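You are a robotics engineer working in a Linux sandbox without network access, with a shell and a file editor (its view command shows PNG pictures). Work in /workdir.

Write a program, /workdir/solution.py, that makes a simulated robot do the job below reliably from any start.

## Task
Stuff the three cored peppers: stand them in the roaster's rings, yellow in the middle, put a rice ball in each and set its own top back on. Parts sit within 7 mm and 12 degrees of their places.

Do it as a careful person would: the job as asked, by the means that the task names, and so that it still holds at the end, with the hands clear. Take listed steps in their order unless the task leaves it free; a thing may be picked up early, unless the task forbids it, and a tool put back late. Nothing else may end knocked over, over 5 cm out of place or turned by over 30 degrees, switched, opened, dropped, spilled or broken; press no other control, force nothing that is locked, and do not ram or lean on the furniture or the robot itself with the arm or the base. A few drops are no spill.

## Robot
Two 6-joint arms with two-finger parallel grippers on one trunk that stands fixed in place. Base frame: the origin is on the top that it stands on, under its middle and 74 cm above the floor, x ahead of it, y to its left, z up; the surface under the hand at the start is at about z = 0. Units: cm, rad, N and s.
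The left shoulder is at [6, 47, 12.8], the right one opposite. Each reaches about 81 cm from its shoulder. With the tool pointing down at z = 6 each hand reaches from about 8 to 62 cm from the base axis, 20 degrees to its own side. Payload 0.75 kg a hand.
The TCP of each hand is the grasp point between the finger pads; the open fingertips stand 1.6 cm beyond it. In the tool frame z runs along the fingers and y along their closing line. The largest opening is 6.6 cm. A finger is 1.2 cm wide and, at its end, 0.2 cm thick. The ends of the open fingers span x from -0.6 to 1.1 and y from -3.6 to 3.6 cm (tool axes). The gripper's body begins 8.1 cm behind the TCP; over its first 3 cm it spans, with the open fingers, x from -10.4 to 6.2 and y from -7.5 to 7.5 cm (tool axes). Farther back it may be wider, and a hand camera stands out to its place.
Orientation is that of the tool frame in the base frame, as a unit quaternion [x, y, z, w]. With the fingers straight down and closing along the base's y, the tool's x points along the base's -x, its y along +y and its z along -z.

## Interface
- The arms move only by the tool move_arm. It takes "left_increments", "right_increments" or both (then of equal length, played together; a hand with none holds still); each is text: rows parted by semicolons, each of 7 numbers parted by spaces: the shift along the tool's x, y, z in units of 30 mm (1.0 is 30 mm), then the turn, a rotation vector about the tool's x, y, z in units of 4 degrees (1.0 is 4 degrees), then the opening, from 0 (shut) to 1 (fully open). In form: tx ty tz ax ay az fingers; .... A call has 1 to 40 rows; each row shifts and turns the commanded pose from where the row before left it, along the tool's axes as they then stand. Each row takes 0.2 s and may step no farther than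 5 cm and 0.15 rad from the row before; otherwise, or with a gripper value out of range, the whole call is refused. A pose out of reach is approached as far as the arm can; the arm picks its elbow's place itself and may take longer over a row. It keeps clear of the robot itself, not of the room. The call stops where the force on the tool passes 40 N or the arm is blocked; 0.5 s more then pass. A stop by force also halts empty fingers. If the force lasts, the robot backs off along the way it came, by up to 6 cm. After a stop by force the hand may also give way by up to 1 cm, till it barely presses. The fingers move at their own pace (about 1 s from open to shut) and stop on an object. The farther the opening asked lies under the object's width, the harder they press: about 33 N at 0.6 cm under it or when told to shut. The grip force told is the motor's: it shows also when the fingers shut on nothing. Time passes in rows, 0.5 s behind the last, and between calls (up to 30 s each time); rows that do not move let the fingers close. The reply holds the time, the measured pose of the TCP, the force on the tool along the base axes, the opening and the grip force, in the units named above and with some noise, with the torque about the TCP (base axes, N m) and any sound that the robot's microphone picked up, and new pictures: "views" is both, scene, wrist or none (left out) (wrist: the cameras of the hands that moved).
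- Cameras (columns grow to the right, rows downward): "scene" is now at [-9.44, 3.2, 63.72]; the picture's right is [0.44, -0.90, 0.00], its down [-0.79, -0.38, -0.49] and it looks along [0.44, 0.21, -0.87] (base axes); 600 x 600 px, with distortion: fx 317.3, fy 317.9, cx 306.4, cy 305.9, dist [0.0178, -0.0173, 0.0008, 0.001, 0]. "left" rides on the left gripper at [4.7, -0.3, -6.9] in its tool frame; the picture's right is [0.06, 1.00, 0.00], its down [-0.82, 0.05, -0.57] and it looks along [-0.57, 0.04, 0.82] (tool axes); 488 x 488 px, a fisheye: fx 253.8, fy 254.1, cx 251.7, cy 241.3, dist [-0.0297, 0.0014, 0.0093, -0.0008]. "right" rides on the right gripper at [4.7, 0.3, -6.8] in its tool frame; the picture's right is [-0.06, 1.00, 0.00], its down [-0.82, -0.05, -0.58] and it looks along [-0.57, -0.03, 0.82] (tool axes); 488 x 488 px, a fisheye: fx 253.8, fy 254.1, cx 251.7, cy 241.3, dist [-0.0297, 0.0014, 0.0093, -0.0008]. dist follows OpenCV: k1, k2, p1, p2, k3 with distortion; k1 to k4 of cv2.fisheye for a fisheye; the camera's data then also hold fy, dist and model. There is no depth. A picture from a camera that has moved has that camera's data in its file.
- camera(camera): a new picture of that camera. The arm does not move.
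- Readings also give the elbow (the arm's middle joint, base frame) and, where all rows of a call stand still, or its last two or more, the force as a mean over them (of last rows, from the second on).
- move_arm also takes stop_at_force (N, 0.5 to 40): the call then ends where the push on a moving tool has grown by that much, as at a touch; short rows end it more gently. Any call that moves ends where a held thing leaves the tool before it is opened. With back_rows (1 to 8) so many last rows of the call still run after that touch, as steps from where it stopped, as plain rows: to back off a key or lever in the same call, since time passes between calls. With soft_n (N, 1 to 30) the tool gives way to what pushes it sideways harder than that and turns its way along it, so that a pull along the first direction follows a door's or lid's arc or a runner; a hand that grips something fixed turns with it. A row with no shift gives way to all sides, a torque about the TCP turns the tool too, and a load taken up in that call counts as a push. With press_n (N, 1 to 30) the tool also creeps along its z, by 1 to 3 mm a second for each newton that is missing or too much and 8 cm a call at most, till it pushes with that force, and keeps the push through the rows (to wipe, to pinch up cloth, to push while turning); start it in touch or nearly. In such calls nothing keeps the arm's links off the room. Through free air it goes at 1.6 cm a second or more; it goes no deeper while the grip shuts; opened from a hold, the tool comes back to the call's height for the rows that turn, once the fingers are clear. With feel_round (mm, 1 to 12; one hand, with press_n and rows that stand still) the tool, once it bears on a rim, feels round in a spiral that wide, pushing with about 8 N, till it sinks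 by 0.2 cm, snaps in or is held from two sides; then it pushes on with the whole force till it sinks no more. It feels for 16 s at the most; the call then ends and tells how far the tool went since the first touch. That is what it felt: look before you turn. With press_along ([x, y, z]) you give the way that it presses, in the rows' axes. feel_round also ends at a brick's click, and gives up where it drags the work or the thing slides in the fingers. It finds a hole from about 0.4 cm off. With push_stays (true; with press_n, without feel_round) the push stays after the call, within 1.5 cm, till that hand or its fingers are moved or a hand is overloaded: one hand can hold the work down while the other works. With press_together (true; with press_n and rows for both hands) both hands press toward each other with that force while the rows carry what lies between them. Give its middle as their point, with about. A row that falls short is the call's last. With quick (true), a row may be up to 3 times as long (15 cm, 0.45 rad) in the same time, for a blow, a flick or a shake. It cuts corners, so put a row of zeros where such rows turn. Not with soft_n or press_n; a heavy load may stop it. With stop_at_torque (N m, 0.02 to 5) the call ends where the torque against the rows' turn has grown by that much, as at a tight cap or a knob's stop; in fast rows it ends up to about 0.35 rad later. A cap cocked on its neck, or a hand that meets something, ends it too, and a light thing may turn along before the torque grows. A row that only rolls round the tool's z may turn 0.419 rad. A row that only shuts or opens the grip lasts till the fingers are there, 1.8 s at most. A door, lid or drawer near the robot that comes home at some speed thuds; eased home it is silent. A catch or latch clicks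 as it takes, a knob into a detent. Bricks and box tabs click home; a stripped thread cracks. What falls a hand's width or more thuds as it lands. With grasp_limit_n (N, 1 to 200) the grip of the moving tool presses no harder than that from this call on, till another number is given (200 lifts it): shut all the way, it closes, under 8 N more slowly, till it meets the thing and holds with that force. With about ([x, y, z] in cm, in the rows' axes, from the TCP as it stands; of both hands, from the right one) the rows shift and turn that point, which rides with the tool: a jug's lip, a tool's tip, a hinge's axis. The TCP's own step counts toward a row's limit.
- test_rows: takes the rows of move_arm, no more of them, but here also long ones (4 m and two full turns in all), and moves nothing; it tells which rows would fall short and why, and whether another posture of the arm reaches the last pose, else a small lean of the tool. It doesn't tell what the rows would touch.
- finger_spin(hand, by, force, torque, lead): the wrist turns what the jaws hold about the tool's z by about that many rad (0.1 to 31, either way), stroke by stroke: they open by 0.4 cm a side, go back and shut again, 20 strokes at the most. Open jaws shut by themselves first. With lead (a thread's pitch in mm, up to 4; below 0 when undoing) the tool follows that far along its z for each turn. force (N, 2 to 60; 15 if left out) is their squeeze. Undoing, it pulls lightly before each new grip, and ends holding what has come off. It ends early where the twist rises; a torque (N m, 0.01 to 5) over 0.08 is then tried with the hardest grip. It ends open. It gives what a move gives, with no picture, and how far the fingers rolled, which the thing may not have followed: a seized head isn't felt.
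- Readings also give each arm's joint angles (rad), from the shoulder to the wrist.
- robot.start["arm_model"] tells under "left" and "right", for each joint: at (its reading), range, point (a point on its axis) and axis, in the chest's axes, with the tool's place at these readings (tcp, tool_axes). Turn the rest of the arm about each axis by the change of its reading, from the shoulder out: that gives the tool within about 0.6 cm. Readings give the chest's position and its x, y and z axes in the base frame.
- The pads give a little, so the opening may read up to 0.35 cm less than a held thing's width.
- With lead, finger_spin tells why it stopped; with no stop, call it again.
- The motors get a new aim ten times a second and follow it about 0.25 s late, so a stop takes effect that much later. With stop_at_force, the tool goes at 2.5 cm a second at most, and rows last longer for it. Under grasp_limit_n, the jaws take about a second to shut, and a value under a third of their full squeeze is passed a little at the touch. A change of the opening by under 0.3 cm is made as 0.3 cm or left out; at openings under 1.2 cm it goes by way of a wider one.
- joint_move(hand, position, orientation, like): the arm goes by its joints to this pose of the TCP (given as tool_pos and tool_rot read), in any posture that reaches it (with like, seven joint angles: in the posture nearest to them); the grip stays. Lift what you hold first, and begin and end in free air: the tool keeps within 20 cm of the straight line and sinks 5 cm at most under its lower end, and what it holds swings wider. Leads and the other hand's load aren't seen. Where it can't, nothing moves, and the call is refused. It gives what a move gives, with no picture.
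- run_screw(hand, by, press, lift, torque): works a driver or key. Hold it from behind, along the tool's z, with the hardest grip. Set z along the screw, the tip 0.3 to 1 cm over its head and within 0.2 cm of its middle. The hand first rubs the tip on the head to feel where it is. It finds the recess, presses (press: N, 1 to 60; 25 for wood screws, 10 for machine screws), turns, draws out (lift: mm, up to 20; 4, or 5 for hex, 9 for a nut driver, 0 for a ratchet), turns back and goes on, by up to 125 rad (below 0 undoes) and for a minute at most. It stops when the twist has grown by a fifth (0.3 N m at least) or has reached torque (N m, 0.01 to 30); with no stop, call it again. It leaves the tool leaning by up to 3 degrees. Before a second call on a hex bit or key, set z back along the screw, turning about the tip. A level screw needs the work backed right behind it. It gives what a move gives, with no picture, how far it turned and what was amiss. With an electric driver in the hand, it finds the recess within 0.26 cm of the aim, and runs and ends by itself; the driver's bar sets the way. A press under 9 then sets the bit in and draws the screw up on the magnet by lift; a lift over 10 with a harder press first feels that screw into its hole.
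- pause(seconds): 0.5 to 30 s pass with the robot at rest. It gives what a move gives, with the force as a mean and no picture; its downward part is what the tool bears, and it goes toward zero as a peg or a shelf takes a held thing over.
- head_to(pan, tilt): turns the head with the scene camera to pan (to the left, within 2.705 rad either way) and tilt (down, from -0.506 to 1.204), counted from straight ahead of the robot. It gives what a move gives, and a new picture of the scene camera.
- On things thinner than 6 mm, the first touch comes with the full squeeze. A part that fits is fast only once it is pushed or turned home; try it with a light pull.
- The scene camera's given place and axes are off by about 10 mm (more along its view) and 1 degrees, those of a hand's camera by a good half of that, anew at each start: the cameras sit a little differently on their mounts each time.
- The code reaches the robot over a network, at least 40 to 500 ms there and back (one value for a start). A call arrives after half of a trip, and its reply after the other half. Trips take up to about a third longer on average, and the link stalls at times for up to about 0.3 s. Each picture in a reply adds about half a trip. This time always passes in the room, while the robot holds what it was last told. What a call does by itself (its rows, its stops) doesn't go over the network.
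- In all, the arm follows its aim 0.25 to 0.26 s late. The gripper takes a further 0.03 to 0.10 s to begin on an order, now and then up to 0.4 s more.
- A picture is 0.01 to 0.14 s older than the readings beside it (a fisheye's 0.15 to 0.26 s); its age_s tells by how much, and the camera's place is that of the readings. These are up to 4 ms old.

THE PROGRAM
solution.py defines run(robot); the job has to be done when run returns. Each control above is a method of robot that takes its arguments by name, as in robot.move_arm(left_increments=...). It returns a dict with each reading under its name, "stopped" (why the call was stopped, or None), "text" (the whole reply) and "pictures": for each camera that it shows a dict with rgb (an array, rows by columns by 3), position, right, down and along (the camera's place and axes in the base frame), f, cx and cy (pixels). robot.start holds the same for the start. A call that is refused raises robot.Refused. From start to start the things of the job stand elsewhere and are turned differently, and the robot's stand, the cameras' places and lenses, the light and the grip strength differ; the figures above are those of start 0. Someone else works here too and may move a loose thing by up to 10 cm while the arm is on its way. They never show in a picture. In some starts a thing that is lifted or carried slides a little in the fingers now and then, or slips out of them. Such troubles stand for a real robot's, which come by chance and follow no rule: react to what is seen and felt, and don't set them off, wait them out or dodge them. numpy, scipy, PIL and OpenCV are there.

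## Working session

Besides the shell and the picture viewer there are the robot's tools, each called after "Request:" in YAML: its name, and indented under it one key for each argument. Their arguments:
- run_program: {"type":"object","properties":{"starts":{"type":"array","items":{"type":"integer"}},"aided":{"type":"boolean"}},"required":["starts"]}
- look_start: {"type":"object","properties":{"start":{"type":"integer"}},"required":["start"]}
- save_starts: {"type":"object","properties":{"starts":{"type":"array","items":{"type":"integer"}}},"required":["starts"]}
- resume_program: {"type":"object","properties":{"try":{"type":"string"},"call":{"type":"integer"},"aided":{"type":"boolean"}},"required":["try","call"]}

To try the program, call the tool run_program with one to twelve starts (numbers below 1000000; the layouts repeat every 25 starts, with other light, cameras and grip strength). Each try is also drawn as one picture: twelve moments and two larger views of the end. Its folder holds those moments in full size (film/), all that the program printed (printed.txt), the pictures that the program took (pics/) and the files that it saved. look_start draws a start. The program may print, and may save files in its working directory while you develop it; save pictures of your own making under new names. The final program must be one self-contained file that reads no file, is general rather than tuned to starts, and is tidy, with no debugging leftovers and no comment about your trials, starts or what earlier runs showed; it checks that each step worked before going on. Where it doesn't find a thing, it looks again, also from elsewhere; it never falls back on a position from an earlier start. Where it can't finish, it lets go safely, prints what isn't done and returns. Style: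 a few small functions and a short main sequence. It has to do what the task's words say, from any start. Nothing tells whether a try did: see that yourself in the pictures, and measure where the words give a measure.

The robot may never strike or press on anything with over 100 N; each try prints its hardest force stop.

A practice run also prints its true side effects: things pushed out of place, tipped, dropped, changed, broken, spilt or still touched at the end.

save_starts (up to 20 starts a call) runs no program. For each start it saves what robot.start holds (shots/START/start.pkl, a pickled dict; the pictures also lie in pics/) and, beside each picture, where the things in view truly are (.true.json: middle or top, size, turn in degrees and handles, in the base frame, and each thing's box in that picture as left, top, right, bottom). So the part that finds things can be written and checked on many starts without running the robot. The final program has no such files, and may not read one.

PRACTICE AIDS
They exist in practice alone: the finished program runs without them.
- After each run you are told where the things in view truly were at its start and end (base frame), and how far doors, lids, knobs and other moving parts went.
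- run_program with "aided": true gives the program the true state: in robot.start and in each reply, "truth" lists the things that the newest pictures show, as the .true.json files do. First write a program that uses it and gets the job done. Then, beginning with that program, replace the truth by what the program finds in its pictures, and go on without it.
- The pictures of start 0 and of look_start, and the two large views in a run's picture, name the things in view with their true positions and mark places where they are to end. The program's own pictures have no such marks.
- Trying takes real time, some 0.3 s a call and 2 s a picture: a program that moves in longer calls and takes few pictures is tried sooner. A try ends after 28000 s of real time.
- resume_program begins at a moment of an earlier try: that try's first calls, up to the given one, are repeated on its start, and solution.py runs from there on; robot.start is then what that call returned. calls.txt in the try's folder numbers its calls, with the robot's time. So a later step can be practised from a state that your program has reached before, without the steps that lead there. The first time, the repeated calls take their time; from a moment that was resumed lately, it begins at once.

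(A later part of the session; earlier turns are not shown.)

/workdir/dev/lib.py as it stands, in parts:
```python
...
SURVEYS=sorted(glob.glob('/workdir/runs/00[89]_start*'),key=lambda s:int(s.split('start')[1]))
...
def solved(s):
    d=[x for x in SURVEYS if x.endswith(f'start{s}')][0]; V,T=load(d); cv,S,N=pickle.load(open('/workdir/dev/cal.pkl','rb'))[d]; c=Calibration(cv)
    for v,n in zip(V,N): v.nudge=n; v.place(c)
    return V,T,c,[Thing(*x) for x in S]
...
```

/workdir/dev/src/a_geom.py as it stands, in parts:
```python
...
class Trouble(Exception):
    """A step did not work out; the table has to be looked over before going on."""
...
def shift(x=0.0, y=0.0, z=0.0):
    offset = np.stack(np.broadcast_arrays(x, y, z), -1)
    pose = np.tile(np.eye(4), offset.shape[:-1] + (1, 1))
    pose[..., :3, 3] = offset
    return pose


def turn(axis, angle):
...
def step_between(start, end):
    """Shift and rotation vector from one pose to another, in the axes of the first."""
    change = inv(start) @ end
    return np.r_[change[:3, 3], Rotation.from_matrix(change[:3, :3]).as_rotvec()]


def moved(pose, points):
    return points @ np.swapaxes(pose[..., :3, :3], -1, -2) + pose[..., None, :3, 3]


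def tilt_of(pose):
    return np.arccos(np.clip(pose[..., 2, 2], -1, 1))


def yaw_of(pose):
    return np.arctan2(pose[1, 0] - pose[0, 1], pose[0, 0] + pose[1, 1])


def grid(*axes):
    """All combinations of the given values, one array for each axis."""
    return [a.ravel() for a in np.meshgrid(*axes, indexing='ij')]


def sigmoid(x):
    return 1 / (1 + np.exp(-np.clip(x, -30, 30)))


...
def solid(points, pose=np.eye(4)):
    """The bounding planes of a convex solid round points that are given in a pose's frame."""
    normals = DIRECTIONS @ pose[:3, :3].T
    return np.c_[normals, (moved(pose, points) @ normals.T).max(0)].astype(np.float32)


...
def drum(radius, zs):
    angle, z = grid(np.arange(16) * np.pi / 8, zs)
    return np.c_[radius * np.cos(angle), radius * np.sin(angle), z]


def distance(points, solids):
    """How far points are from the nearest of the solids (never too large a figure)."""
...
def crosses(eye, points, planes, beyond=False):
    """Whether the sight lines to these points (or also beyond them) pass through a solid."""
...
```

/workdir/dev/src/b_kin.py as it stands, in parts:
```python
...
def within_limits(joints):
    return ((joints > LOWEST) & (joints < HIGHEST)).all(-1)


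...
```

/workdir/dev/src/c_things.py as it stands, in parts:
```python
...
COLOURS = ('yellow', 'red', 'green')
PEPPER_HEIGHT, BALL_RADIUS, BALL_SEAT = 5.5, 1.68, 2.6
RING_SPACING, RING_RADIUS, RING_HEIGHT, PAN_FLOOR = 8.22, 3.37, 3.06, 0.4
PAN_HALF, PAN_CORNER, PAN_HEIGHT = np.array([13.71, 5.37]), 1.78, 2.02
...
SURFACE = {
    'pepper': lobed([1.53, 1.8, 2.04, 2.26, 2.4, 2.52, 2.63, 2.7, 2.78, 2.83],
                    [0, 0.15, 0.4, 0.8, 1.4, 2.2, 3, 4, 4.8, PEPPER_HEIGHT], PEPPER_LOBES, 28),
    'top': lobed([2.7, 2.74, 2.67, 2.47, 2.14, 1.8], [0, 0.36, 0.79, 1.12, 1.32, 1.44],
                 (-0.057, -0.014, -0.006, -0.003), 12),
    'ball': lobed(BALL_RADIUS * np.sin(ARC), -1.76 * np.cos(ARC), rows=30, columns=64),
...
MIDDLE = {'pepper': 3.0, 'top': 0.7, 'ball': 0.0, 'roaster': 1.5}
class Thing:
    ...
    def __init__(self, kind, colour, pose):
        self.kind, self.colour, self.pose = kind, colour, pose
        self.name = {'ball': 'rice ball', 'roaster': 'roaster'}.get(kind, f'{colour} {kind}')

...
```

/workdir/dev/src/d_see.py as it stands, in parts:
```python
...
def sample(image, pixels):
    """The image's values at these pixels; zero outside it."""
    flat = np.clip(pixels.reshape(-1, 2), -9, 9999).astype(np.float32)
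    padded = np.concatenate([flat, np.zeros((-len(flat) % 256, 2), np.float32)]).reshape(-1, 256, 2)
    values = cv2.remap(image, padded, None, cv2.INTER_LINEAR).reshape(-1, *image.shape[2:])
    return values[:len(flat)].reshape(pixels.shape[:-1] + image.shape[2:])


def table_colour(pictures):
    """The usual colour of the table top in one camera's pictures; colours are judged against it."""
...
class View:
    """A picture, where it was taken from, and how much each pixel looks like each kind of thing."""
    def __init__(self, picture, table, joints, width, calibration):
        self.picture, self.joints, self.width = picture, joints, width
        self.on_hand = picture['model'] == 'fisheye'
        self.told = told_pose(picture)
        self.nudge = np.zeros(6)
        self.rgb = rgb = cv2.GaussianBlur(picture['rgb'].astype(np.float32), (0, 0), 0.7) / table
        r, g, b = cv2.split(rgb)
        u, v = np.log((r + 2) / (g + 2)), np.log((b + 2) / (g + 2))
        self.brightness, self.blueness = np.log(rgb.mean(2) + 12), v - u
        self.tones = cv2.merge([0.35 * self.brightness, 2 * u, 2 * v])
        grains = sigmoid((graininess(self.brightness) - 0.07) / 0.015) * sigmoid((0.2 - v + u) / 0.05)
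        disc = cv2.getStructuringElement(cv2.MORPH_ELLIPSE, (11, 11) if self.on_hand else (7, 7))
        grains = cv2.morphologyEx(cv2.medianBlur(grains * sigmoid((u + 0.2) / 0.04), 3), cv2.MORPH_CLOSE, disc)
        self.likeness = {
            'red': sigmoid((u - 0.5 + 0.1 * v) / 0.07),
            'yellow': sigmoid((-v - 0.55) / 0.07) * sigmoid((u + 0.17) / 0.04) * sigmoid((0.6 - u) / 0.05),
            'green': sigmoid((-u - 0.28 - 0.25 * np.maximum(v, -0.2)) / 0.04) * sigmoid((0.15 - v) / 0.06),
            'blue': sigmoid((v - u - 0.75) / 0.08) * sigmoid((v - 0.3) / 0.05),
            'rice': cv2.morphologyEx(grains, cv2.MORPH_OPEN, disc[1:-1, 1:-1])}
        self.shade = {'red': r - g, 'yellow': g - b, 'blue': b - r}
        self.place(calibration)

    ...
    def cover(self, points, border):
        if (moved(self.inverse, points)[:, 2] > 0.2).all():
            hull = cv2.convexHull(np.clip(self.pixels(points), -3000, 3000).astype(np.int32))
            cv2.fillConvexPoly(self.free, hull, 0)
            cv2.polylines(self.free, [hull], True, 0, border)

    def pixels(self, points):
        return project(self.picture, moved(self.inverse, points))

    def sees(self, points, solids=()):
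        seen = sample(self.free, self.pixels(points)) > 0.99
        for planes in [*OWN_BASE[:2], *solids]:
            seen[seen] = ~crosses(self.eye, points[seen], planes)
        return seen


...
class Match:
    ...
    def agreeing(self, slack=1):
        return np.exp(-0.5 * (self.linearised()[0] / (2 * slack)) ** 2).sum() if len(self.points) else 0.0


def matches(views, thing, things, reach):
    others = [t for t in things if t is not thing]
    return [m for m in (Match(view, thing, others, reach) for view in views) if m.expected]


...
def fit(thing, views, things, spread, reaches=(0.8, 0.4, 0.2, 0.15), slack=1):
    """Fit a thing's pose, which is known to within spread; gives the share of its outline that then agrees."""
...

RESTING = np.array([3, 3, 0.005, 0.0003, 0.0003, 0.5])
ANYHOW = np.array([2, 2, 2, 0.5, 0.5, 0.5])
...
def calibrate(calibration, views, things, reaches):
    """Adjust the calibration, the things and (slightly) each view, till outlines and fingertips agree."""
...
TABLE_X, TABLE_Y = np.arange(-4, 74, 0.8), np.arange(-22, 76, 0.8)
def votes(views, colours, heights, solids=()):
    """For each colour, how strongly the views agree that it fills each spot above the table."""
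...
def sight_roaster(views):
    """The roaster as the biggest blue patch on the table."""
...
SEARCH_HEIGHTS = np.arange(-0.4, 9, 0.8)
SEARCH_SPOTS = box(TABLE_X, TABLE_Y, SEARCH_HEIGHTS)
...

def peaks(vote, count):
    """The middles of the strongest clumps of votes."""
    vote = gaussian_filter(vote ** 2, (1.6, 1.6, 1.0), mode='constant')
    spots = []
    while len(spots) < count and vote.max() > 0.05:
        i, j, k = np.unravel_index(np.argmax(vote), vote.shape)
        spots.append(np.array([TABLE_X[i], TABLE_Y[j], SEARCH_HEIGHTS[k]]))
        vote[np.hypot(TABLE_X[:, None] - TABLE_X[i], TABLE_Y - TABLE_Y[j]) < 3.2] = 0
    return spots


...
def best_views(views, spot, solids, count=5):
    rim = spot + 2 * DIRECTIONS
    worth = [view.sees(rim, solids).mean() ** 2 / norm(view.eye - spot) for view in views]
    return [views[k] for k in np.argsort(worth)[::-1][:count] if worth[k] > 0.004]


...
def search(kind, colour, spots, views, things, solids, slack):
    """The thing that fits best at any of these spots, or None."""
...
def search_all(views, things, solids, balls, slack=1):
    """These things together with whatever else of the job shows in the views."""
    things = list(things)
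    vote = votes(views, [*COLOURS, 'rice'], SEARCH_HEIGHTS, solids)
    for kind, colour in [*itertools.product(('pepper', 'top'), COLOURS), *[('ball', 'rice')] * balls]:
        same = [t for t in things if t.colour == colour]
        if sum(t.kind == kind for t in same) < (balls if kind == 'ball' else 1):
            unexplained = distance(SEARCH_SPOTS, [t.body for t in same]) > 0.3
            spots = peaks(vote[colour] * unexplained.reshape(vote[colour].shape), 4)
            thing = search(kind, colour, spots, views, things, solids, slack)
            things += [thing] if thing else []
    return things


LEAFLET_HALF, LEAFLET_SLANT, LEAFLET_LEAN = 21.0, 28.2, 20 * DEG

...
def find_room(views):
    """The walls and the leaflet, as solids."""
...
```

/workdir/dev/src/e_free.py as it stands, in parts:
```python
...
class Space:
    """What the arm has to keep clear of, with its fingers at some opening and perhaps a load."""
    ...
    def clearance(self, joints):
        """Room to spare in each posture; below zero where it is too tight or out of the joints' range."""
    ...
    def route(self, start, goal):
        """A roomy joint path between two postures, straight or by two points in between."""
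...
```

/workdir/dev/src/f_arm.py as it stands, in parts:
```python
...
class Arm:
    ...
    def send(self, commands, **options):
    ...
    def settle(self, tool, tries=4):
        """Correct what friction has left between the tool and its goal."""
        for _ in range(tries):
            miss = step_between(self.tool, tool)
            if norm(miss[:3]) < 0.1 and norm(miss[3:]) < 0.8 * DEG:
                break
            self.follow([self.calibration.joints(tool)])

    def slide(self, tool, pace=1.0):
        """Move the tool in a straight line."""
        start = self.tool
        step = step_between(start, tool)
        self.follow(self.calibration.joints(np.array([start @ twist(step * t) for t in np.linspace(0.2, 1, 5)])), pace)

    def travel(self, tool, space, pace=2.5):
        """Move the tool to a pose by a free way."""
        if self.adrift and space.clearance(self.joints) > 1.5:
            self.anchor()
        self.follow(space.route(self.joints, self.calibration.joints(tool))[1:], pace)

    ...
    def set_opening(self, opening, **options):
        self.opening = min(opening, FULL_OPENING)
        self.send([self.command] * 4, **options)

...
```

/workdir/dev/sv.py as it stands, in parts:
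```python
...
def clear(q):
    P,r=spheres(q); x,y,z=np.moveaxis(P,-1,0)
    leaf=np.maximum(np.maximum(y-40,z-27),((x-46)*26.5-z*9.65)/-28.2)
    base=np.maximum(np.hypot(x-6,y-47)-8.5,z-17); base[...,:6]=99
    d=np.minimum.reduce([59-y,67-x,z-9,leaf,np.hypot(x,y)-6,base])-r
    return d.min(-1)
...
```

```bash
cd /workdir/dev/src
sed -i 's/BALL_SEAT = 5.5, 1.68, 2.6/BALL_SEAT = 5.5, 1.68, 2.35/' c_things.py
cat >> e_free.py <<'E'
def floor(height):
    return solid(box((-99, 99), (-99, 99), (-9, height)))


# ---------------------------------------------------------------- choosing grasps

BACK_OFF, LIFT = 4.5, 4.5
APPROACH_OPENING = {'pepper': 6.6, 'top': 3.0, 'ball': 4.8}
GRIP_FORCE = {'pepper': 6, 'top': 6, 'ball': 4}
GRIP_WIDTH = {'pepper': (4.3, 6.3), 'top': (0.6, 2.0), 'ball': (2.4, 3.7)}
LOAD_SPHERES = {'pepper': np.array([[0, 0, 2.3, 2.6], [0, 0, 3.9, 3.3]]),
                'top': np.c_[drum(1.7, (0.7,))[::2], np.full(8, 1.2)],
                'ball': np.array([[0, 0, 0, 1.9]])}


def grasps_of(kind):
    """Tool poses in a thing's frame that grip it, and how much each is disliked."""
    heights, pitches, leans = {'pepper': ((4.3, 3.0), range(-170, 180, 10), (-16, -8, 0, 8, 16)),
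                               'top': ((2.65,), range(-50, 60, 10), (0,)),
                               'ball': ((0.15,), range(-50, 60, 10), (0,))}[kind]
    height, around, pitch, lean = grid(heights, np.arange(0, 360, 15) * DEG, np.array(pitches) * DEG, np.array(leans) * DEG)
    poses = shift(z=height) @ turn(Z, around) @ turn(Y, pitch) @ turn(X, lean) @ DOWN @ shift(*-PAD)
    dislike = 3 * abs(lean) + heights[0] - height
    if kind == 'pepper':
        dislike += abs(np.sin(2 * around)) ** 0.5 * (0.8 + 2 * abs(np.sin(pitch)))
    return poses, dislike


def effort(space, tools):
    """How awkward it is to reach each tool pose, come and go; infinite where it cannot be done."""
    cost = np.full(tools.shape[:-2], np.inf)
    usable = within_limits(space.calibration.joints(tools))
    usable[usable] = (moved(tools[usable], space.hand[:, :3])[..., 2] - space.hand[:, 3]).min(-1) > 0.9
    tools = tools[usable]
    joints = space.calibration.joints(np.stack([tools, tools @ shift(z=-BACK_OFF), shift(z=LIFT) @ tools]))
    gap = space.clearance(joints).min(0)
    margin = np.minimum(joints - LOWEST, HIGHEST - joints).min((0, 2))
    awkward = (((np.pi - tilt_of(tools)) / 0.7) ** 2 + 1.5 * np.exp(-gap.clip(0) / 0.6) + np.exp(-margin.clip(0) / 0.15)
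               + 0.05 * joints[0, :, 5] ** 2)
    cost[usable] = np.where((gap > 0) & (abs(joints - joints[0]).max((0, 2)) < 0.7), awkward, np.inf)
    return cost


def best_transfer(space, thing, goals, goal_dislike, spurned):
    """The best grasp that can take the thing and also set it at one of the goals, with its cost."""
    grasps, dislike = grasps_of(thing.kind)
    cost = dislike + effort(space, thing.pose @ grasps)
    for tool in spurned:
        cost += 2 * np.exp(-norm((thing.pose @ grasps - tool)[:, :3] * [1, 1, 1, 0.2], axis=(1, 2)) ** 2 / 0.5)
    order = np.argsort(cost)[:min(np.isfinite(cost).sum(), 600)]
    best, best_cost = None, np.inf
    for first in range(0, len(order), 40):
        batch = order[first:first + 40]
        if cost[batch[0]] < best_cost:
            total = cost[batch] + (effort(space, goals @ grasps[batch, None]) + goal_dislike).min(1)
            if total.min() < best_cost:
                best, best_cost = grasps[batch[np.argmin(total)]], total.min()
    return best, best_cost


CAMERA_ON_TOOL = np.array([4.75, -0.25, -6.75])


def viewpoint(space, joints, spot, used, holding):
    """A tool pose from which the hand camera has a clear look at a spot, from another side than before."""
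    distance_, slant, side, roll = grid((16, 20, 26), np.array([20, 35, 50]) * DEG, *[np.arange(12) * np.pi / 6] * 2)
    eyes = shift(*spot) @ turn(Z, side) @ turn(Y, slant) @ turn(Z, roll) @ DOWN @ shift(z=-distance_)
    tools = eyes @ turn(Y, (0 if holding else 12) * DEG) @ shift(*-CAMERA_ON_TOOL)
    postures = space.calibration.joints(tools)
    cost = distance_ / 8 + 2 * slant + 0.4 * abs(postures - joints).sum(1)
    for view in used:
        cost += 4 * np.exp(-(norm(eyes[:, :3, 2] - (spot - view.eye) / norm(spot - view.eye), axis=1) / 0.6) ** 2)
    for planes in space.solids:
        if distance(spot, [planes]) > 0.5:
            cost += 5 * crosses(spot, eyes[:, :3, 3], planes)
    cost[space.clearance(postures) < 1.2] = np.inf
    if not np.isfinite(cost.min()):
        raise Trouble('no place to look from')
    return tools[np.argmin(cost)]


E
cat > g_job.py <<'E'
# ---------------------------------------------------------------- the job

# Tool poses (x, y, z, then yaw, pitch and lean in degrees) that show the arm's work area from many sides.
ROUND = [shift(x, y, z) @ turn(Z, yaw * DEG) @ turn(Y, pitch * DEG) @ turn(X, lean * DEG) @ DOWN
         for x, y, z, yaw, pitch, lean in (
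             (41, 31, 20, -90, 30, 0), (27, 46, 18, -120, 20, -20), (27, 52, 19, -75, 30, -10),
             (41, 51, 20, -90, 20, 20), (47, 46, 17, 10, -10, 0), (49, 45, 20, 150, 20, 0),
             (25, 14, 15, 105, 40, 0), (38, 5, 17, 90, 30, 10), (22, 4, 20, -15, 20, -30),
             (12, 17, 21, -75, 10, 10), (12, 20, 18, 150, 40, -30), (29, 8, 19, -180, 20, -10))]
QUARTERS = turn(Z, np.arange(4) * np.pi / 2)
NEARBY = {'pepper': [0.5, 0.5, 0.1, 0.03, 0.03, 0.3], 'top': [0.5, 0.5, 0.1, 0.03, 0.03, 0.3],
          'ball': [0.5, 0.5, 0.04, 0.001, 0.001, 0.001], 'roaster': [1, 1, 0.03, 0.003, 0.003, 0.2]}
IN_HAND = {'pepper': [0.4, 0.4, 0.4, 0.2, 0.2, 0.2], 'top': [0.2, 0.2, 0.2, 0.06, 0.06, 0.2],
           'ball': [0.2, 0.2, 0.1, 0.001, 0.001, 0.001]}


def misfit(thing, place):
    """How far a thing's middle is from a place's axis, how far above it, and by what angle it is off."""
    pose = inv(place) @ thing.pose
    middle = pose @ [0, 0, MIDDLE[thing.kind], 1]
    turned = (yaw_of(pose) + np.pi / 4) % (np.pi / 2) - np.pi / 4
    return np.hypot(*middle[:2]), pose[2, 3], np.hypot(tilt_of(pose), turned)


class Job:
    """What is known about the table, and the steps of the work."""

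    def __init__(self, robot):
        self.robot, self.arm = robot, Arm(robot)
        self.things, self.room, self.views = [], [], []
        self.table, self.scene_table, self.scene_nudge = None, None, np.zeros(6)
        self.held, self.grip = None, None
        self.spurned = []

    # ------------------------------------------------------------ what is where

    def get(self, kind, colour=None):
        return next((t for t in self.things if t.kind == kind and colour in (None, t.colour)), None)

    def rings(self, colour):
        """Places in the roaster that are right for this pepper and not taken by another."""
        places = self.get('roaster').pose @ shift(RING_SPACING * np.array([0] if colour == 'yellow' else [-1, 1]), z=PAN_FLOOR)
        others = [t for t in self.things if t.kind == 'pepper' and t.colour != colour and t is not self.held]
        return np.array([p for p in places if all(misfit(t, p)[0] > 2 for t in others)] or places)

    def mouth(self, colour):
        pepper = self.get('pepper', colour).pose
        return shift(*pepper[:3, 3]) @ turn(Z, yaw_of(pepper)) @ shift(z=PEPPER_HEIGHT)

    def filling(self, pepper):
        """The rice ball that lies in this pepper, if any."""
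        seat = (pepper.pose @ [0, 0, BALL_SEAT, 1])[:3]
        return next((t for t in self.things if t.kind == 'ball' and norm(t.middle - seat) < 1.6), None)

    def in_place(self, thing, within=0.4, angle=7 * DEG):
        if thing is None or thing is self.held:
            return False
        if thing.kind == 'ball':
            return any(self.filling(t) is thing for t in self.things if t.kind == 'pepper')
        if thing.kind == 'top' and not self.get('pepper', thing.colour):
            return False
        places = self.rings(thing.colour) if thing.kind == 'pepper' else [self.mouth(thing.colour)]
        return any(aside < within and abs(above) < 0.6 and turned < angle
                   for aside, above, turned in (misfit(thing, place) for place in places))

    def lacking(self):
        """Kind and colour of the things that have not been found."""
        wanted = [('roaster', 'blue'), *itertools.product(('pepper', 'top'), COLOURS)]
        balls = sum(t.kind == 'ball' for t in self.things)
        return [w for w in wanted if not self.get(*w)] + [('ball', 'rice')] * (3 - balls)

    def space(self, opening=None, ignoring=(), height=None):
        """The arm's surroundings; with a height, everything below it counts as taken."""
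        low = [s for t in self.things if t is not self.held and t not in ignoring for s in t.solids]
        load = None
        if self.held and self.held not in ignoring:
            spheres = LOAD_SPHERES[self.held.kind]
            load = np.c_[moved(self.grip, spheres[:, :3]), spheres[:, 3]]
        return Space(self.arm.calibration, self.room + [HEAD_POLE], low + ([floor(height)] if height else []),
                     self.arm.width if opening is None else opening, load)

    # ------------------------------------------------------------ looking

    def look(self):
        picture = self.arm.picture()
        if self.held:
            self.held.pose = self.arm.tool @ self.grip
        return View(picture, self.table, self.arm.joints, self.arm.width, self.arm.calibration)

    def overview(self):
        picture = self.robot.camera(camera='scene')['pictures']['scene']
        if self.scene_table is None:
            self.scene_table = table_colour([picture])
        view = View(picture, self.scene_table, self.arm.joints, self.arm.width, self.arm.calibration)
        view.nudge = self.scene_nudge
        view.place(self.arm.calibration)
        return view

    def look_from(self, tool):
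        """Go there, keeping well above whatever may lie about, and take a picture."""
        self.arm.travel(tool, self.space(height=8))
        view = self.look()
        if self.held:
            view.cover(moved(self.held.pose, SURFACE[self.held.kind]), 25)
        return view

    def look_at(self, spot, count, used=()):
        views = list(used)
        for _ in range(count):
            views.append(self.look_from(viewpoint(self.space(height=8), self.arm.joints, spot, views, self.held)))
        return views

    def get_bearings(self):
        """Make a round of pictures, calibrate on them, and find the room and the things."""
        shots = []
        for tool in ROUND:
            self.arm.travel(tool, self.space(height=8))
            shots.append((self.arm.picture(), self.arm.joints, self.arm.width))
        self.table = table_colour([picture for picture, _, _ in shots])
        views = [View(picture, self.table, joints, width, self.arm.calibration) for picture, joints, width in shots]
        views.append(self.overview())
        roaster = sight_roaster(views)
        calibration = calibrate(self.arm.calibration, views, [roaster], (4, 4, 3, 2, 1, 0.5))
        room = find_room(views)
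        calibration = calibrate(calibration, views, search_all(views, [roaster], room, 0, slack=4), (2, 1.2, 0.6, 0.3))
        things = search_all(views, [roaster], room, 3)
        calibration = calibrate(calibration, views, things, (0.4, 0.2, 0.15))
        if len(things) < 6 or min(agreement(views, things), agreement(views, [roaster])) < 0.55:
            raise Trouble('the pictures of the round do not agree')
        self.arm.calibration, self.scene_nudge = calibration, views[-1].nudge
        self.things, self.room, self.views = things, find_room(views), views
        self.clear_up_doubts()

    def survey(self):
        """Look over the table again, first near the hand, and if need be everywhere."""
        self.views = []
        near = np.sort(np.argsort([norm((tool - self.arm.tool)[:3, 3]) for tool in ROUND])[:4])
        for stage in (near, np.setdiff1d(np.arange(len(ROUND)), near)):
            self.views += [self.look_from(ROUND[k]) for k in stage] + [self.overview()]
            self.recheck(self.views)
            if not self.lacking():
                break
        self.clear_up_doubts()

    def recheck(self, views):
        """Keep the things that these views confirm or cannot show, and search them for the rest."""
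        roaster = self.get('roaster')
        before = roaster.pose
        if not self.confirm(roaster, views):
            roaster.pose = sight_roaster(views).pose
            if fit(roaster, views, [], RESTING, (3, 2, 1, 0.5, 0.25, 0.15)) < 0.35:
                roaster.pose = before
                raise Trouble('the roaster is not found')
            change = min((roaster.pose @ half @ inv(before) for half in QUARTERS[::2]), key=lambda c: abs(yaw_of(c)))
            for thing in self.things:
                if thing not in (roaster, self.held) and (abs((inv(before) @ thing.pose)[:2, 3]) < PAN_HALF).all():
                    thing.pose = change @ thing.pose
        for thing in sorted(self.things, key=lambda t: t.kind == 'ball'):
            if thing not in (roaster, self.held) and not self.confirm(thing, views):
                self.things.remove(thing)
        self.things = search_all(views, self.things, self.room, 3)

    def confirm(self, thing, views):
        """Refit a thing where it is believed to be; false if the views show that it is not there."""
        others = [s for t in self.things if t is not thing and t.kind != 'roaster' for s in t.solids]
        if thing.kind == 'ball' and self.in_place(thing):
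            return grains_at(views, thing, [s for t in self.things if t.kind == 'top' for s in t.solids]) is not False
        near = best_views(views, thing.middle, self.room + others * (thing.kind == 'ball'), 6)
        if sum(m.expected for m in matches(near, thing, self.things, 0.2)) < 14:
            return True
        before = thing.pose
        if fit(thing, near, self.things, NEARBY[thing.kind]) > 0.42:
            return True
        thing.pose = before
        return False

    def clear_up_doubts(self):
        """Take a closer look at what was seen poorly, and at anything that might be a missing thing."""
        for _ in range(2):
            unsure = [t for t in self.things if t.kind != 'roaster' and t is not self.held and not t.sure]
            for thing in unsure:
                seen = best_views(self.views, thing.middle, self.room)
                thing.sure = sum(norm(v.eye - thing.middle) < 32 for v in seen) >= (3 if tilt_of(thing.pose) > 0.5 else 2)
            spots = [t.middle for t in unsure if not t.sure]
            self.things = [t for t in self.things if t not in unsure or t.sure]
            for colour in {colour for _, colour in self.lacking()} - {t.colour for t in unsure if not t.sure}:
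                spots += unexplained(votes(self.views, [colour], SEARCH_HEIGHTS, self.room)[colour], colour, self.things)[:2]
            if not spots:
                return
            for spot in spots:
                self.views += self.look_at(spot, 3)
            self.things = search_all(self.views, self.things, self.room, 3)

    def track(self, thing, views):
        """Measure a thing afresh from close by."""
        before = thing.pose
        share = fit(thing, views, self.things, NEARBY[thing.kind], (1.0, 0.5, 0.25, 0.15))
        note('track', thing, before, share)
        if share < 0.42 or norm((thing.pose - before)[:3, 3]) > 1.5:
            thing.pose = before
            raise Trouble(f'the {thing.name} is not where it was')

    def check_hold(self):
        """Look how the held thing lies in the fingers now; gives the picture."""
        view, thing = self.look(), self.held
        low, high = GRIP_WIDTH[thing.kind]
        if not low < self.arm.width < high:
            raise Trouble(f'the {thing.name} is not held')
        before = thing.pose
        share = fit(thing, [view], self.things, IN_HAND[thing.kind], (1.0, 0.6, 0.3, 0.2, 0.15))
        note('hold', thing, before, share)
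        if share < 0.35:
            thing.pose = before
        self.grip = inv(self.arm.tool) @ thing.pose
        return view

    # ------------------------------------------------------------ picking and placing

    def goals(self, thing):
        """The poses in which a thing may be let go at its place, and how much each is disliked."""
        if thing.kind == 'pepper':
            return (self.rings(thing.colour)[:, None] @ QUARTERS).reshape(-1, 4, 4), 0
        if thing.kind == 'top':
            return self.mouth(thing.colour) @ QUARTERS, 0
        height, around = grid((0.75, 1.1, 1.5), np.arange(12) * np.pi / 6)
        return self.mouth(self.next_empty().colour) @ shift(z=height) @ turn(Z, around), 2 * (height - 0.75)

    def next_empty(self):
        return next((p for p in (self.get('pepper', colour) for colour in COLOURS) if not self.filling(p)), None)

    def rests(self, thing):
        """Poses on a bare part of the table in which a thing can be set down, to be taken anew."""
        spots = bare_spots(self.views, self.space(ignoring=[thing]).solids)
        around = turn(Z, np.arange(12) * np.pi / 6)
        poses = [spot @ around @ shift(z=BALL_RADIUS * (thing.kind == 'ball')) for spot in spots]
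        dislike = [np.zeros(12 * len(spots))]
        for spot in spots * (thing.kind == 'pepper' and tilt_of(thing.pose) > 45 * DEG):
            x, y = SHOULDER[:2] - spot[:2, 3]
            lying = spot @ turn(Z, np.arctan2(y, x)) @ shift(z=2.55) @ turn(Y, 81 * DEG) @ shift(z=-MIDDLE['pepper'])
            poses.append(lying @ QUARTERS)
            dislike.append(np.full(4, 3.5))
        return np.concatenate(poses), np.concatenate(dislike)

    def plan(self, thing):
        """The grasp with which to take a thing: to its place if that can be done, else to a rest."""
        space = self.space(APPROACH_OPENING[thing.kind], [thing, *self.riders(thing)])
        grasp, cost = best_transfer(space, thing, *self.goals(thing), self.spurned)
        if cost > 7:
            other, other_cost = best_transfer(space, thing, *self.rests(thing), self.spurned)
            if other_cost + 4 < cost:
                grasp, cost = other, other_cost
        if grasp is None:
            raise Trouble(f'no way to take the {thing.name}')
        note('plan', thing, grasp, cost)
        return grasp

    def riders(self, thing):
        """What lies in or on a pepper."""
        if thing.kind != 'pepper':
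            return []
        top = self.get('top', thing.colour)
        return [t for t in (self.filling(thing), top if self.in_place(top, 1.5, np.pi) else None) if t]

    def pick(self, thing):
        arm, grasp = self.arm, self.plan(thing)
        arm.travel(thing.pose @ grasp @ shift(z=-BACK_OFF), self.space(height=1.2))
        self.track(thing, [self.look()])
        self.spurned.append(thing.pose @ grasp)
        arm.set_opening(APPROACH_OPENING[thing.kind])
        arm.settle(thing.pose @ grasp @ shift(z=-BACK_OFF + 1), 2)
        arm.slide(thing.pose @ grasp)
        arm.settle(thing.pose @ grasp)
        self.track(thing, [self.look()])
        arm.settle(thing.pose @ grasp, 2)
        if norm(step_between(arm.tool, thing.pose @ grasp)[:3]) > 0.45:
            raise Trouble(f'the hand does not get to the {thing.name}')
        arm.set_opening(0, grasp_limit_n=GRIP_FORCE[thing.kind])
        self.held, self.grip = thing, inv(arm.tool) @ thing.pose
        arm.slide(shift(z=LIFT) @ arm.tool)
        self.check_hold()
        self.spurned.pop()

    def choose(self):
        """Where to let the held thing go: gives a function for that pose, and the thing that it depends on."""
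        thing = self.held
        space = self.space(min(self.arm.width + 0.8, FULL_OPENING), [thing, *self.riders(thing)])
        goals, dislike = self.goals(thing)
        tools = goals @ inv(self.grip)
        cost = effort(space, tools) + dislike + 0.1 * abs(self.arm.calibration.joints(tools) - self.arm.joints).sum(1)
        if cost.min() < 7:
            support = self.get('roaster') if thing.kind == 'pepper' else (
                self.next_empty() if thing.kind == 'ball' else self.get('pepper', thing.colour))
            return lambda: self.goals(thing)[0][np.argmin(cost)], support
        rests, dislike = self.rests(thing)
        cost = effort(space, rests @ inv(self.grip)) + dislike
        if not np.isfinite(cost.min()):
            raise Trouble(f'nowhere to set the {thing.name} down')
        return lambda: rests[np.argmin(cost)], None

    def put(self):
        arm, thing = self.arm, self.held
        goal, support = self.choose()
        space = self.space(height=1.2)
        if support:
            self.go_to_sight(goal(), space)
            self.track(support, [self.check_hold()])
        arm.travel(shift(z=LIFT * (1 if thing.kind == 'pepper' else 0.5)) @ goal() @ inv(self.grip), space, 1.5)
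        self.check_hold()
        arm.slide(shift(z=0.7) @ goal() @ inv(self.grip))
        arm.settle(shift(z=0.7) @ goal() @ inv(self.grip))
        self.check_hold()
        arm.settle(shift(z=0.08) @ goal() @ inv(self.grip), 2)
        note('put', thing, goal(), step_between(arm.tool @ self.grip, goal()))
        arm.set_opening(arm.width + (0.7 if thing.kind == 'ball' else 1.4))
        thing.pose, self.held = goal(), None
        if support and thing.kind == 'ball':
            thing.pose = shift(*(support.pose @ [0, 0, BALL_SEAT, 1])[:3])
        arm.slide(arm.tool @ shift(z=-BACK_OFF))
        arm.set_opening(FULL_OPENING)
        self.inspect(thing)

    def go_to_sight(self, goal, space):
        """Bring the held thing near its goal, so that the camera sees the goal past it."""
        tool = goal @ inv(self.grip)
        tool[:3, 3] = goal[:3, 3] + [0, 0, RING_HEIGHT * (self.held.kind == 'pepper')]
        aside, ahead = grid((5.2, 3, 0), (9, 11, 14))
        tools = tool @ shift(-aside, 0, -ahead)
        free = space.clearance(self.arm.calibration.joints(tools))
        self.arm.travel(tools[np.argmax(np.minimum(free, 1.0))], space, 2.0)

    def inspect(self, thing):
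        """See how a thing that was just let go has come to rest."""
        views = self.look_at(thing.middle + [0, 0, 2 * (thing.kind == 'ball')], 1 + (thing.kind == 'top'), [self.look()])
        if thing.kind == 'ball' and self.in_place(thing):
            if not grains_at(views, thing, []):
                self.things.remove(thing)
                raise Trouble('the rice ball is not in the pepper')
        else:
            self.track(thing, views)

    def next_thing(self):
        """What has to be moved next, or None when all is in place."""
        for kind in ('pepper', 'ball', 'top'):
            if kind == 'ball':
                due = [t for t in self.things if t.kind == 'ball' and not self.in_place(t)] or [None]
                due = due if self.next_empty() else []
            else:
                due = [t for t in (self.get(kind, colour) for colour in COLOURS) if not self.in_place(t)]
            if any(due):
                return max(filter(None, due), key=lambda t: tilt_of(t.pose) > 45 * DEG)
            if due:
                raise Trouble(f'a {kind} is not found')
        return None

    def back_off(self):
        """After a mishap: find out whether the thing is still held, and get the hand up and clear."""
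        arm = self.arm
        if self.held:
            arm.send([arm.command] * 6)
            low, high = GRIP_WIDTH[self.held.kind]
            if not low < arm.width < high:
                self.things.remove(self.held)
                self.held = None
        if not self.held:
            arm.set_opening(arm.width + 0.8)
        if arm.tool[2, 3] < 13:
            ways = np.stack([shift(z=LIFT) @ arm.tool, arm.tool @ shift(z=-BACK_OFF)][::1 if self.held else -1])
            arm.slide(ways[np.argmax(np.minimum(self.space().clearance(arm.calibration.joints(ways)), 0.3))])
        if not self.held:
            arm.set_opening(FULL_OPENING)

    def final_check(self):
        """Look at the filled roaster from three sides; true if everything still sits right."""
        self.recheck(self.look_at(self.get('roaster').middle + [0, 0, 5], 3))
        return self.next_thing() is None

    def undone(self):
        peppers = [self.get('pepper', colour) for colour in COLOURS]
        return [f'{colour} pepper: {what}' for colour, pepper in zip(COLOURS, peppers) for what, done in (
            ('not in its ring', self.in_place(pepper, 0.7, 12 * DEG)),
            ('no rice ball', pepper and self.filling(pepper)),
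            ('top not on', self.in_place(self.get('top', colour), 0.7, 12 * DEG))) if not done]


def work(job):
    """Move one thing after another, looking over the table again after any mishap."""
    mishaps, upset = 0, False
    for _ in range(40):
        try:
            if upset:
                job.back_off()
            if not job.things:
                job.get_bearings()
            elif upset:
                job.survey()
            upset = False
            if not job.held:
                thing = job.next_thing()
                if thing is None:
                    if job.final_check():
                        return
                    continue
                job.pick(thing)
            job.put()
        except (Trouble, job.robot.Refused) as trouble:
            print(f'Looking again: {trouble}')
            mishaps, upset = mishaps + 1, True
            if mishaps > 6:
                return


def run(robot):
    robot.joint_move(hand='right', position=[32, -42, 25], orientation=[0, 1, 0, 0])
    job = Job(robot)
    work(job)
    print('Not done: ' + '; '.join(job.undone()) if job.undone() else 'Done.')
E
python - <<'E'
s=open('d_see.py').read()
s=s.replace('''            unexplained = distance(SEARCH_SPOTS, [t.body for t in same]) > 0.3
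            spots = peaks(vote[colour] * unexplained.reshape(vote[colour].shape), 4)
            thing = search(kind, colour, spots, views, things, solids, slack)
''','''            thing = search(kind, colour, unexplained(vote[colour], colour, things), views, things, solids, slack)
''')
s=s.replace('''def peaks(vote, count):
    """The middles of the strongest clumps of votes."""
    vote = gaussian_filter(vote ** 2, (1.6, 1.6, 1.0), mode='constant')
    spots = []
    while len(spots) < count and''','''def unexplained(vote, colour, things):
    """The middles of the strongest clumps of votes outside the known things of that colour."""
    outside = distance(SEARCH_SPOTS, [t.body for t in things if t.colour == colour]) > 0.3
    vote = gaussian_filter(vote ** 2 * outside.reshape(vote.shape), (1.6, 1.6, 1.0), mode='constant')
    spots = []
    while len(spots) < 4 and''')
s=s.replace('''RESTING = np''','''def agreement(views, things):
    found = [m for thing in things for m in matches(views, thing, things, 0.15)]
    return sum(m.agreeing() for m in found) / (sum(m.expected for m in found) + 1)


def grains_at(views, ball, solids):
    """Whether rice shows where a ball in a pepper should; None if no view looks in there."""
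    points = ball.middle + drum(0.9, (1.3,))
    shown = [sample(view.likeness['rice'], view.pixels(points)).mean() for view in views
             if view.eye[2] - ball.middle[2] > 0.75 * norm(view.eye - ball.middle)
             and norm(view.eye - ball.middle) < 32 and view.sees(points, solids).all()]
    return bool(max(shown) > 0.25) if shown else None


RESTING = np''')
s=s.replace("""        self.shade = {""","""        self.likeness['table'] = sigmoid((0.13 - np.hypot(u, v)) / 0.02)
        self.shade = {""")
s=s.replace('''LEAFLET_HALF, LEAFLET_SLANT''','''def bare_spots(views, solids):
    """A few roomy places on the bare table, in easy reach."""
    bare = gaussian_filter(votes(views, ['table'], [0.0])['table'][..., 0], 1) > 0.4
    spots = box(TABLE_X, TABLE_Y, (1.0,))
    room = np.minimum(0.8 * cv2.distanceTransform(bare.astype(np.uint8), cv2.DIST_L2, 5).ravel() + 3, distance(spots, solids))
    worth = np.minimum(room, 11) - 0.25 * abs(norm(spots[:, :2] - SHOULDER[:2], axis=1) - 38) - 9 * (room < 6.5)
    chosen = []
    for _ in range(3):
        chosen.append(spots[np.argmax(worth)])
        worth[norm(spots - chosen[-1], axis=1) < 8] = -99
    return [shift(*spot[:2]) for spot in chosen]


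LEAFLET_HALF, LEAFLET_SLANT''')
open('d_see.py','w').write(s)
s=open('c_things.py').read()
s=s.replace("""        self.name = {""","""        self.sure = False
        self.name = {""")
open('c_things.py','w').write(s)
E
cat >> ../lib.py <<'E'
def note(*a): pass
E
cd ..; cat > t7.py <<'E'
from lib import *
class Rb: start={'left_joint angles':[.4,-.27,0,1.8,0,1.6,.4],'left_grip_width':6.6}
def note(tag,t,g,c):
    T=t.pose@g; print(f' {t.colour[0]}{t.kind[0]}:{c:.1f}/{180-tilt_of(T)/DEG:.0f}',end='')
for d in SURVEYS:
    V,T,c,S=solved(int(d.split('start')[1])); j=Job(Rb); j.arm.calibration=c; j.things=S; j.room=find_room(V); j.views=V; print(d[-7:],end=''); t0=time.time()
    for k in range(12):
        t=j.next_thing()
        if t is None: break
        try: g=j.plan(t)
        except Trouble as e: print(' FAIL',e,t.middle,end=''); t.pose=j.goals(t)[0][0]; continue
        j.held=t; j.grip=inv(g); q=c.joints(shift(z=LIFT)@t.pose@g); j.arm.reply={'left_joint angles':np.insert(q,2,0),'left_grip_width':{'pepper':5.1,'top':1.2,'ball':3.1}[t.kind]}
        goal,sup=j.choose(); G=goal(); print(f'>{180-tilt_of(G@g)/DEG:.0f}'+('' if sup else f'(rest {G[:2,3]} {tilt_of(G)/DEG:.0f})'),end='')
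        try: j.space(height=1.2).route(q,c.joints(shift(z=LIFT)@G@g))
        except Trouble: print('NOROUTE',end='')
        t.pose=G if t.kind!='ball' or not sup else shift(*(sup.pose@[0,0,BALL_SEAT,1])[:3]); j.held=None
    print(f' {time.time()-t0:.0f}s')
E
python t7.py
```

```text
_start1>40>10>20>10>20>10>0>0>20 2s
_start3>0>0>30>0>10>0>20>10>10 2s
_start5>0>0>0>20>20>30>10>0>20 1s
_start6Traceback (most recent call last):
  File "/workdir/dev/t7.py", line 10, in <module>
    try: g=j.plan(t)
           ~~~~~~^^^
  File "/workdir/dev/src/g_job.py", line 249, in plan
    other, other_cost = best_transfer(space, thing, *self.rests(thing), self.spurned)
                                                     ~~~~~~~~~~^^^^^^^
  File "/workdir/dev/src/g_job.py", line 237, in rests
    for spot in spots * (thing.kind == 'pepper' and tilt_of(thing.pose) > 45 * DEG):
                ~~~~~~^~~~~~~~~~~~~~~~~~~~~~~~~~~~~~~~~~~~~~~~~~~~~~~~~~~~~~~~~~~~~
TypeError: can't multiply sequence by non-int of type 'numpy.bool'
```

```bash
cd /workdir; ls; ls dev dev/src; wc -l dev/src/*
```

```text
dev
pics
runs
shots
solution.py
start0
dev:
__pycache__
arm0.py
ba.py
ba0.pkl
cal.pkl
cams.pkl
col.py
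common.py
crop.py
err.py
k2.py
kin.py
lay.py
lay2.py
lib.py
ls.py
m1.py
m2.py
m3.py
m4.py
m5.py
m6.py
mont.py
sc0.png
sc12.png
sc18.png
sc6.png
src
sv.py
t.png
t1.py
t2.png
t2.py
t3.py
t4.py
t5.py
t6.py
t7.py
th0.npy
vis0.py

dev/src:
a_geom.py
b_kin.py
c_things.py
d_see.py
e_free.py
f_arm.py
g_job.py
  118 dev/src/a_geom.py
  104 dev/src/b_kin.py
   64 dev/src/c_things.py
  515 dev/src/d_see.py
  132 dev/src/e_free.py
   96 dev/src/f_arm.py
  416 dev/src/g_job.py
 1445 total
```

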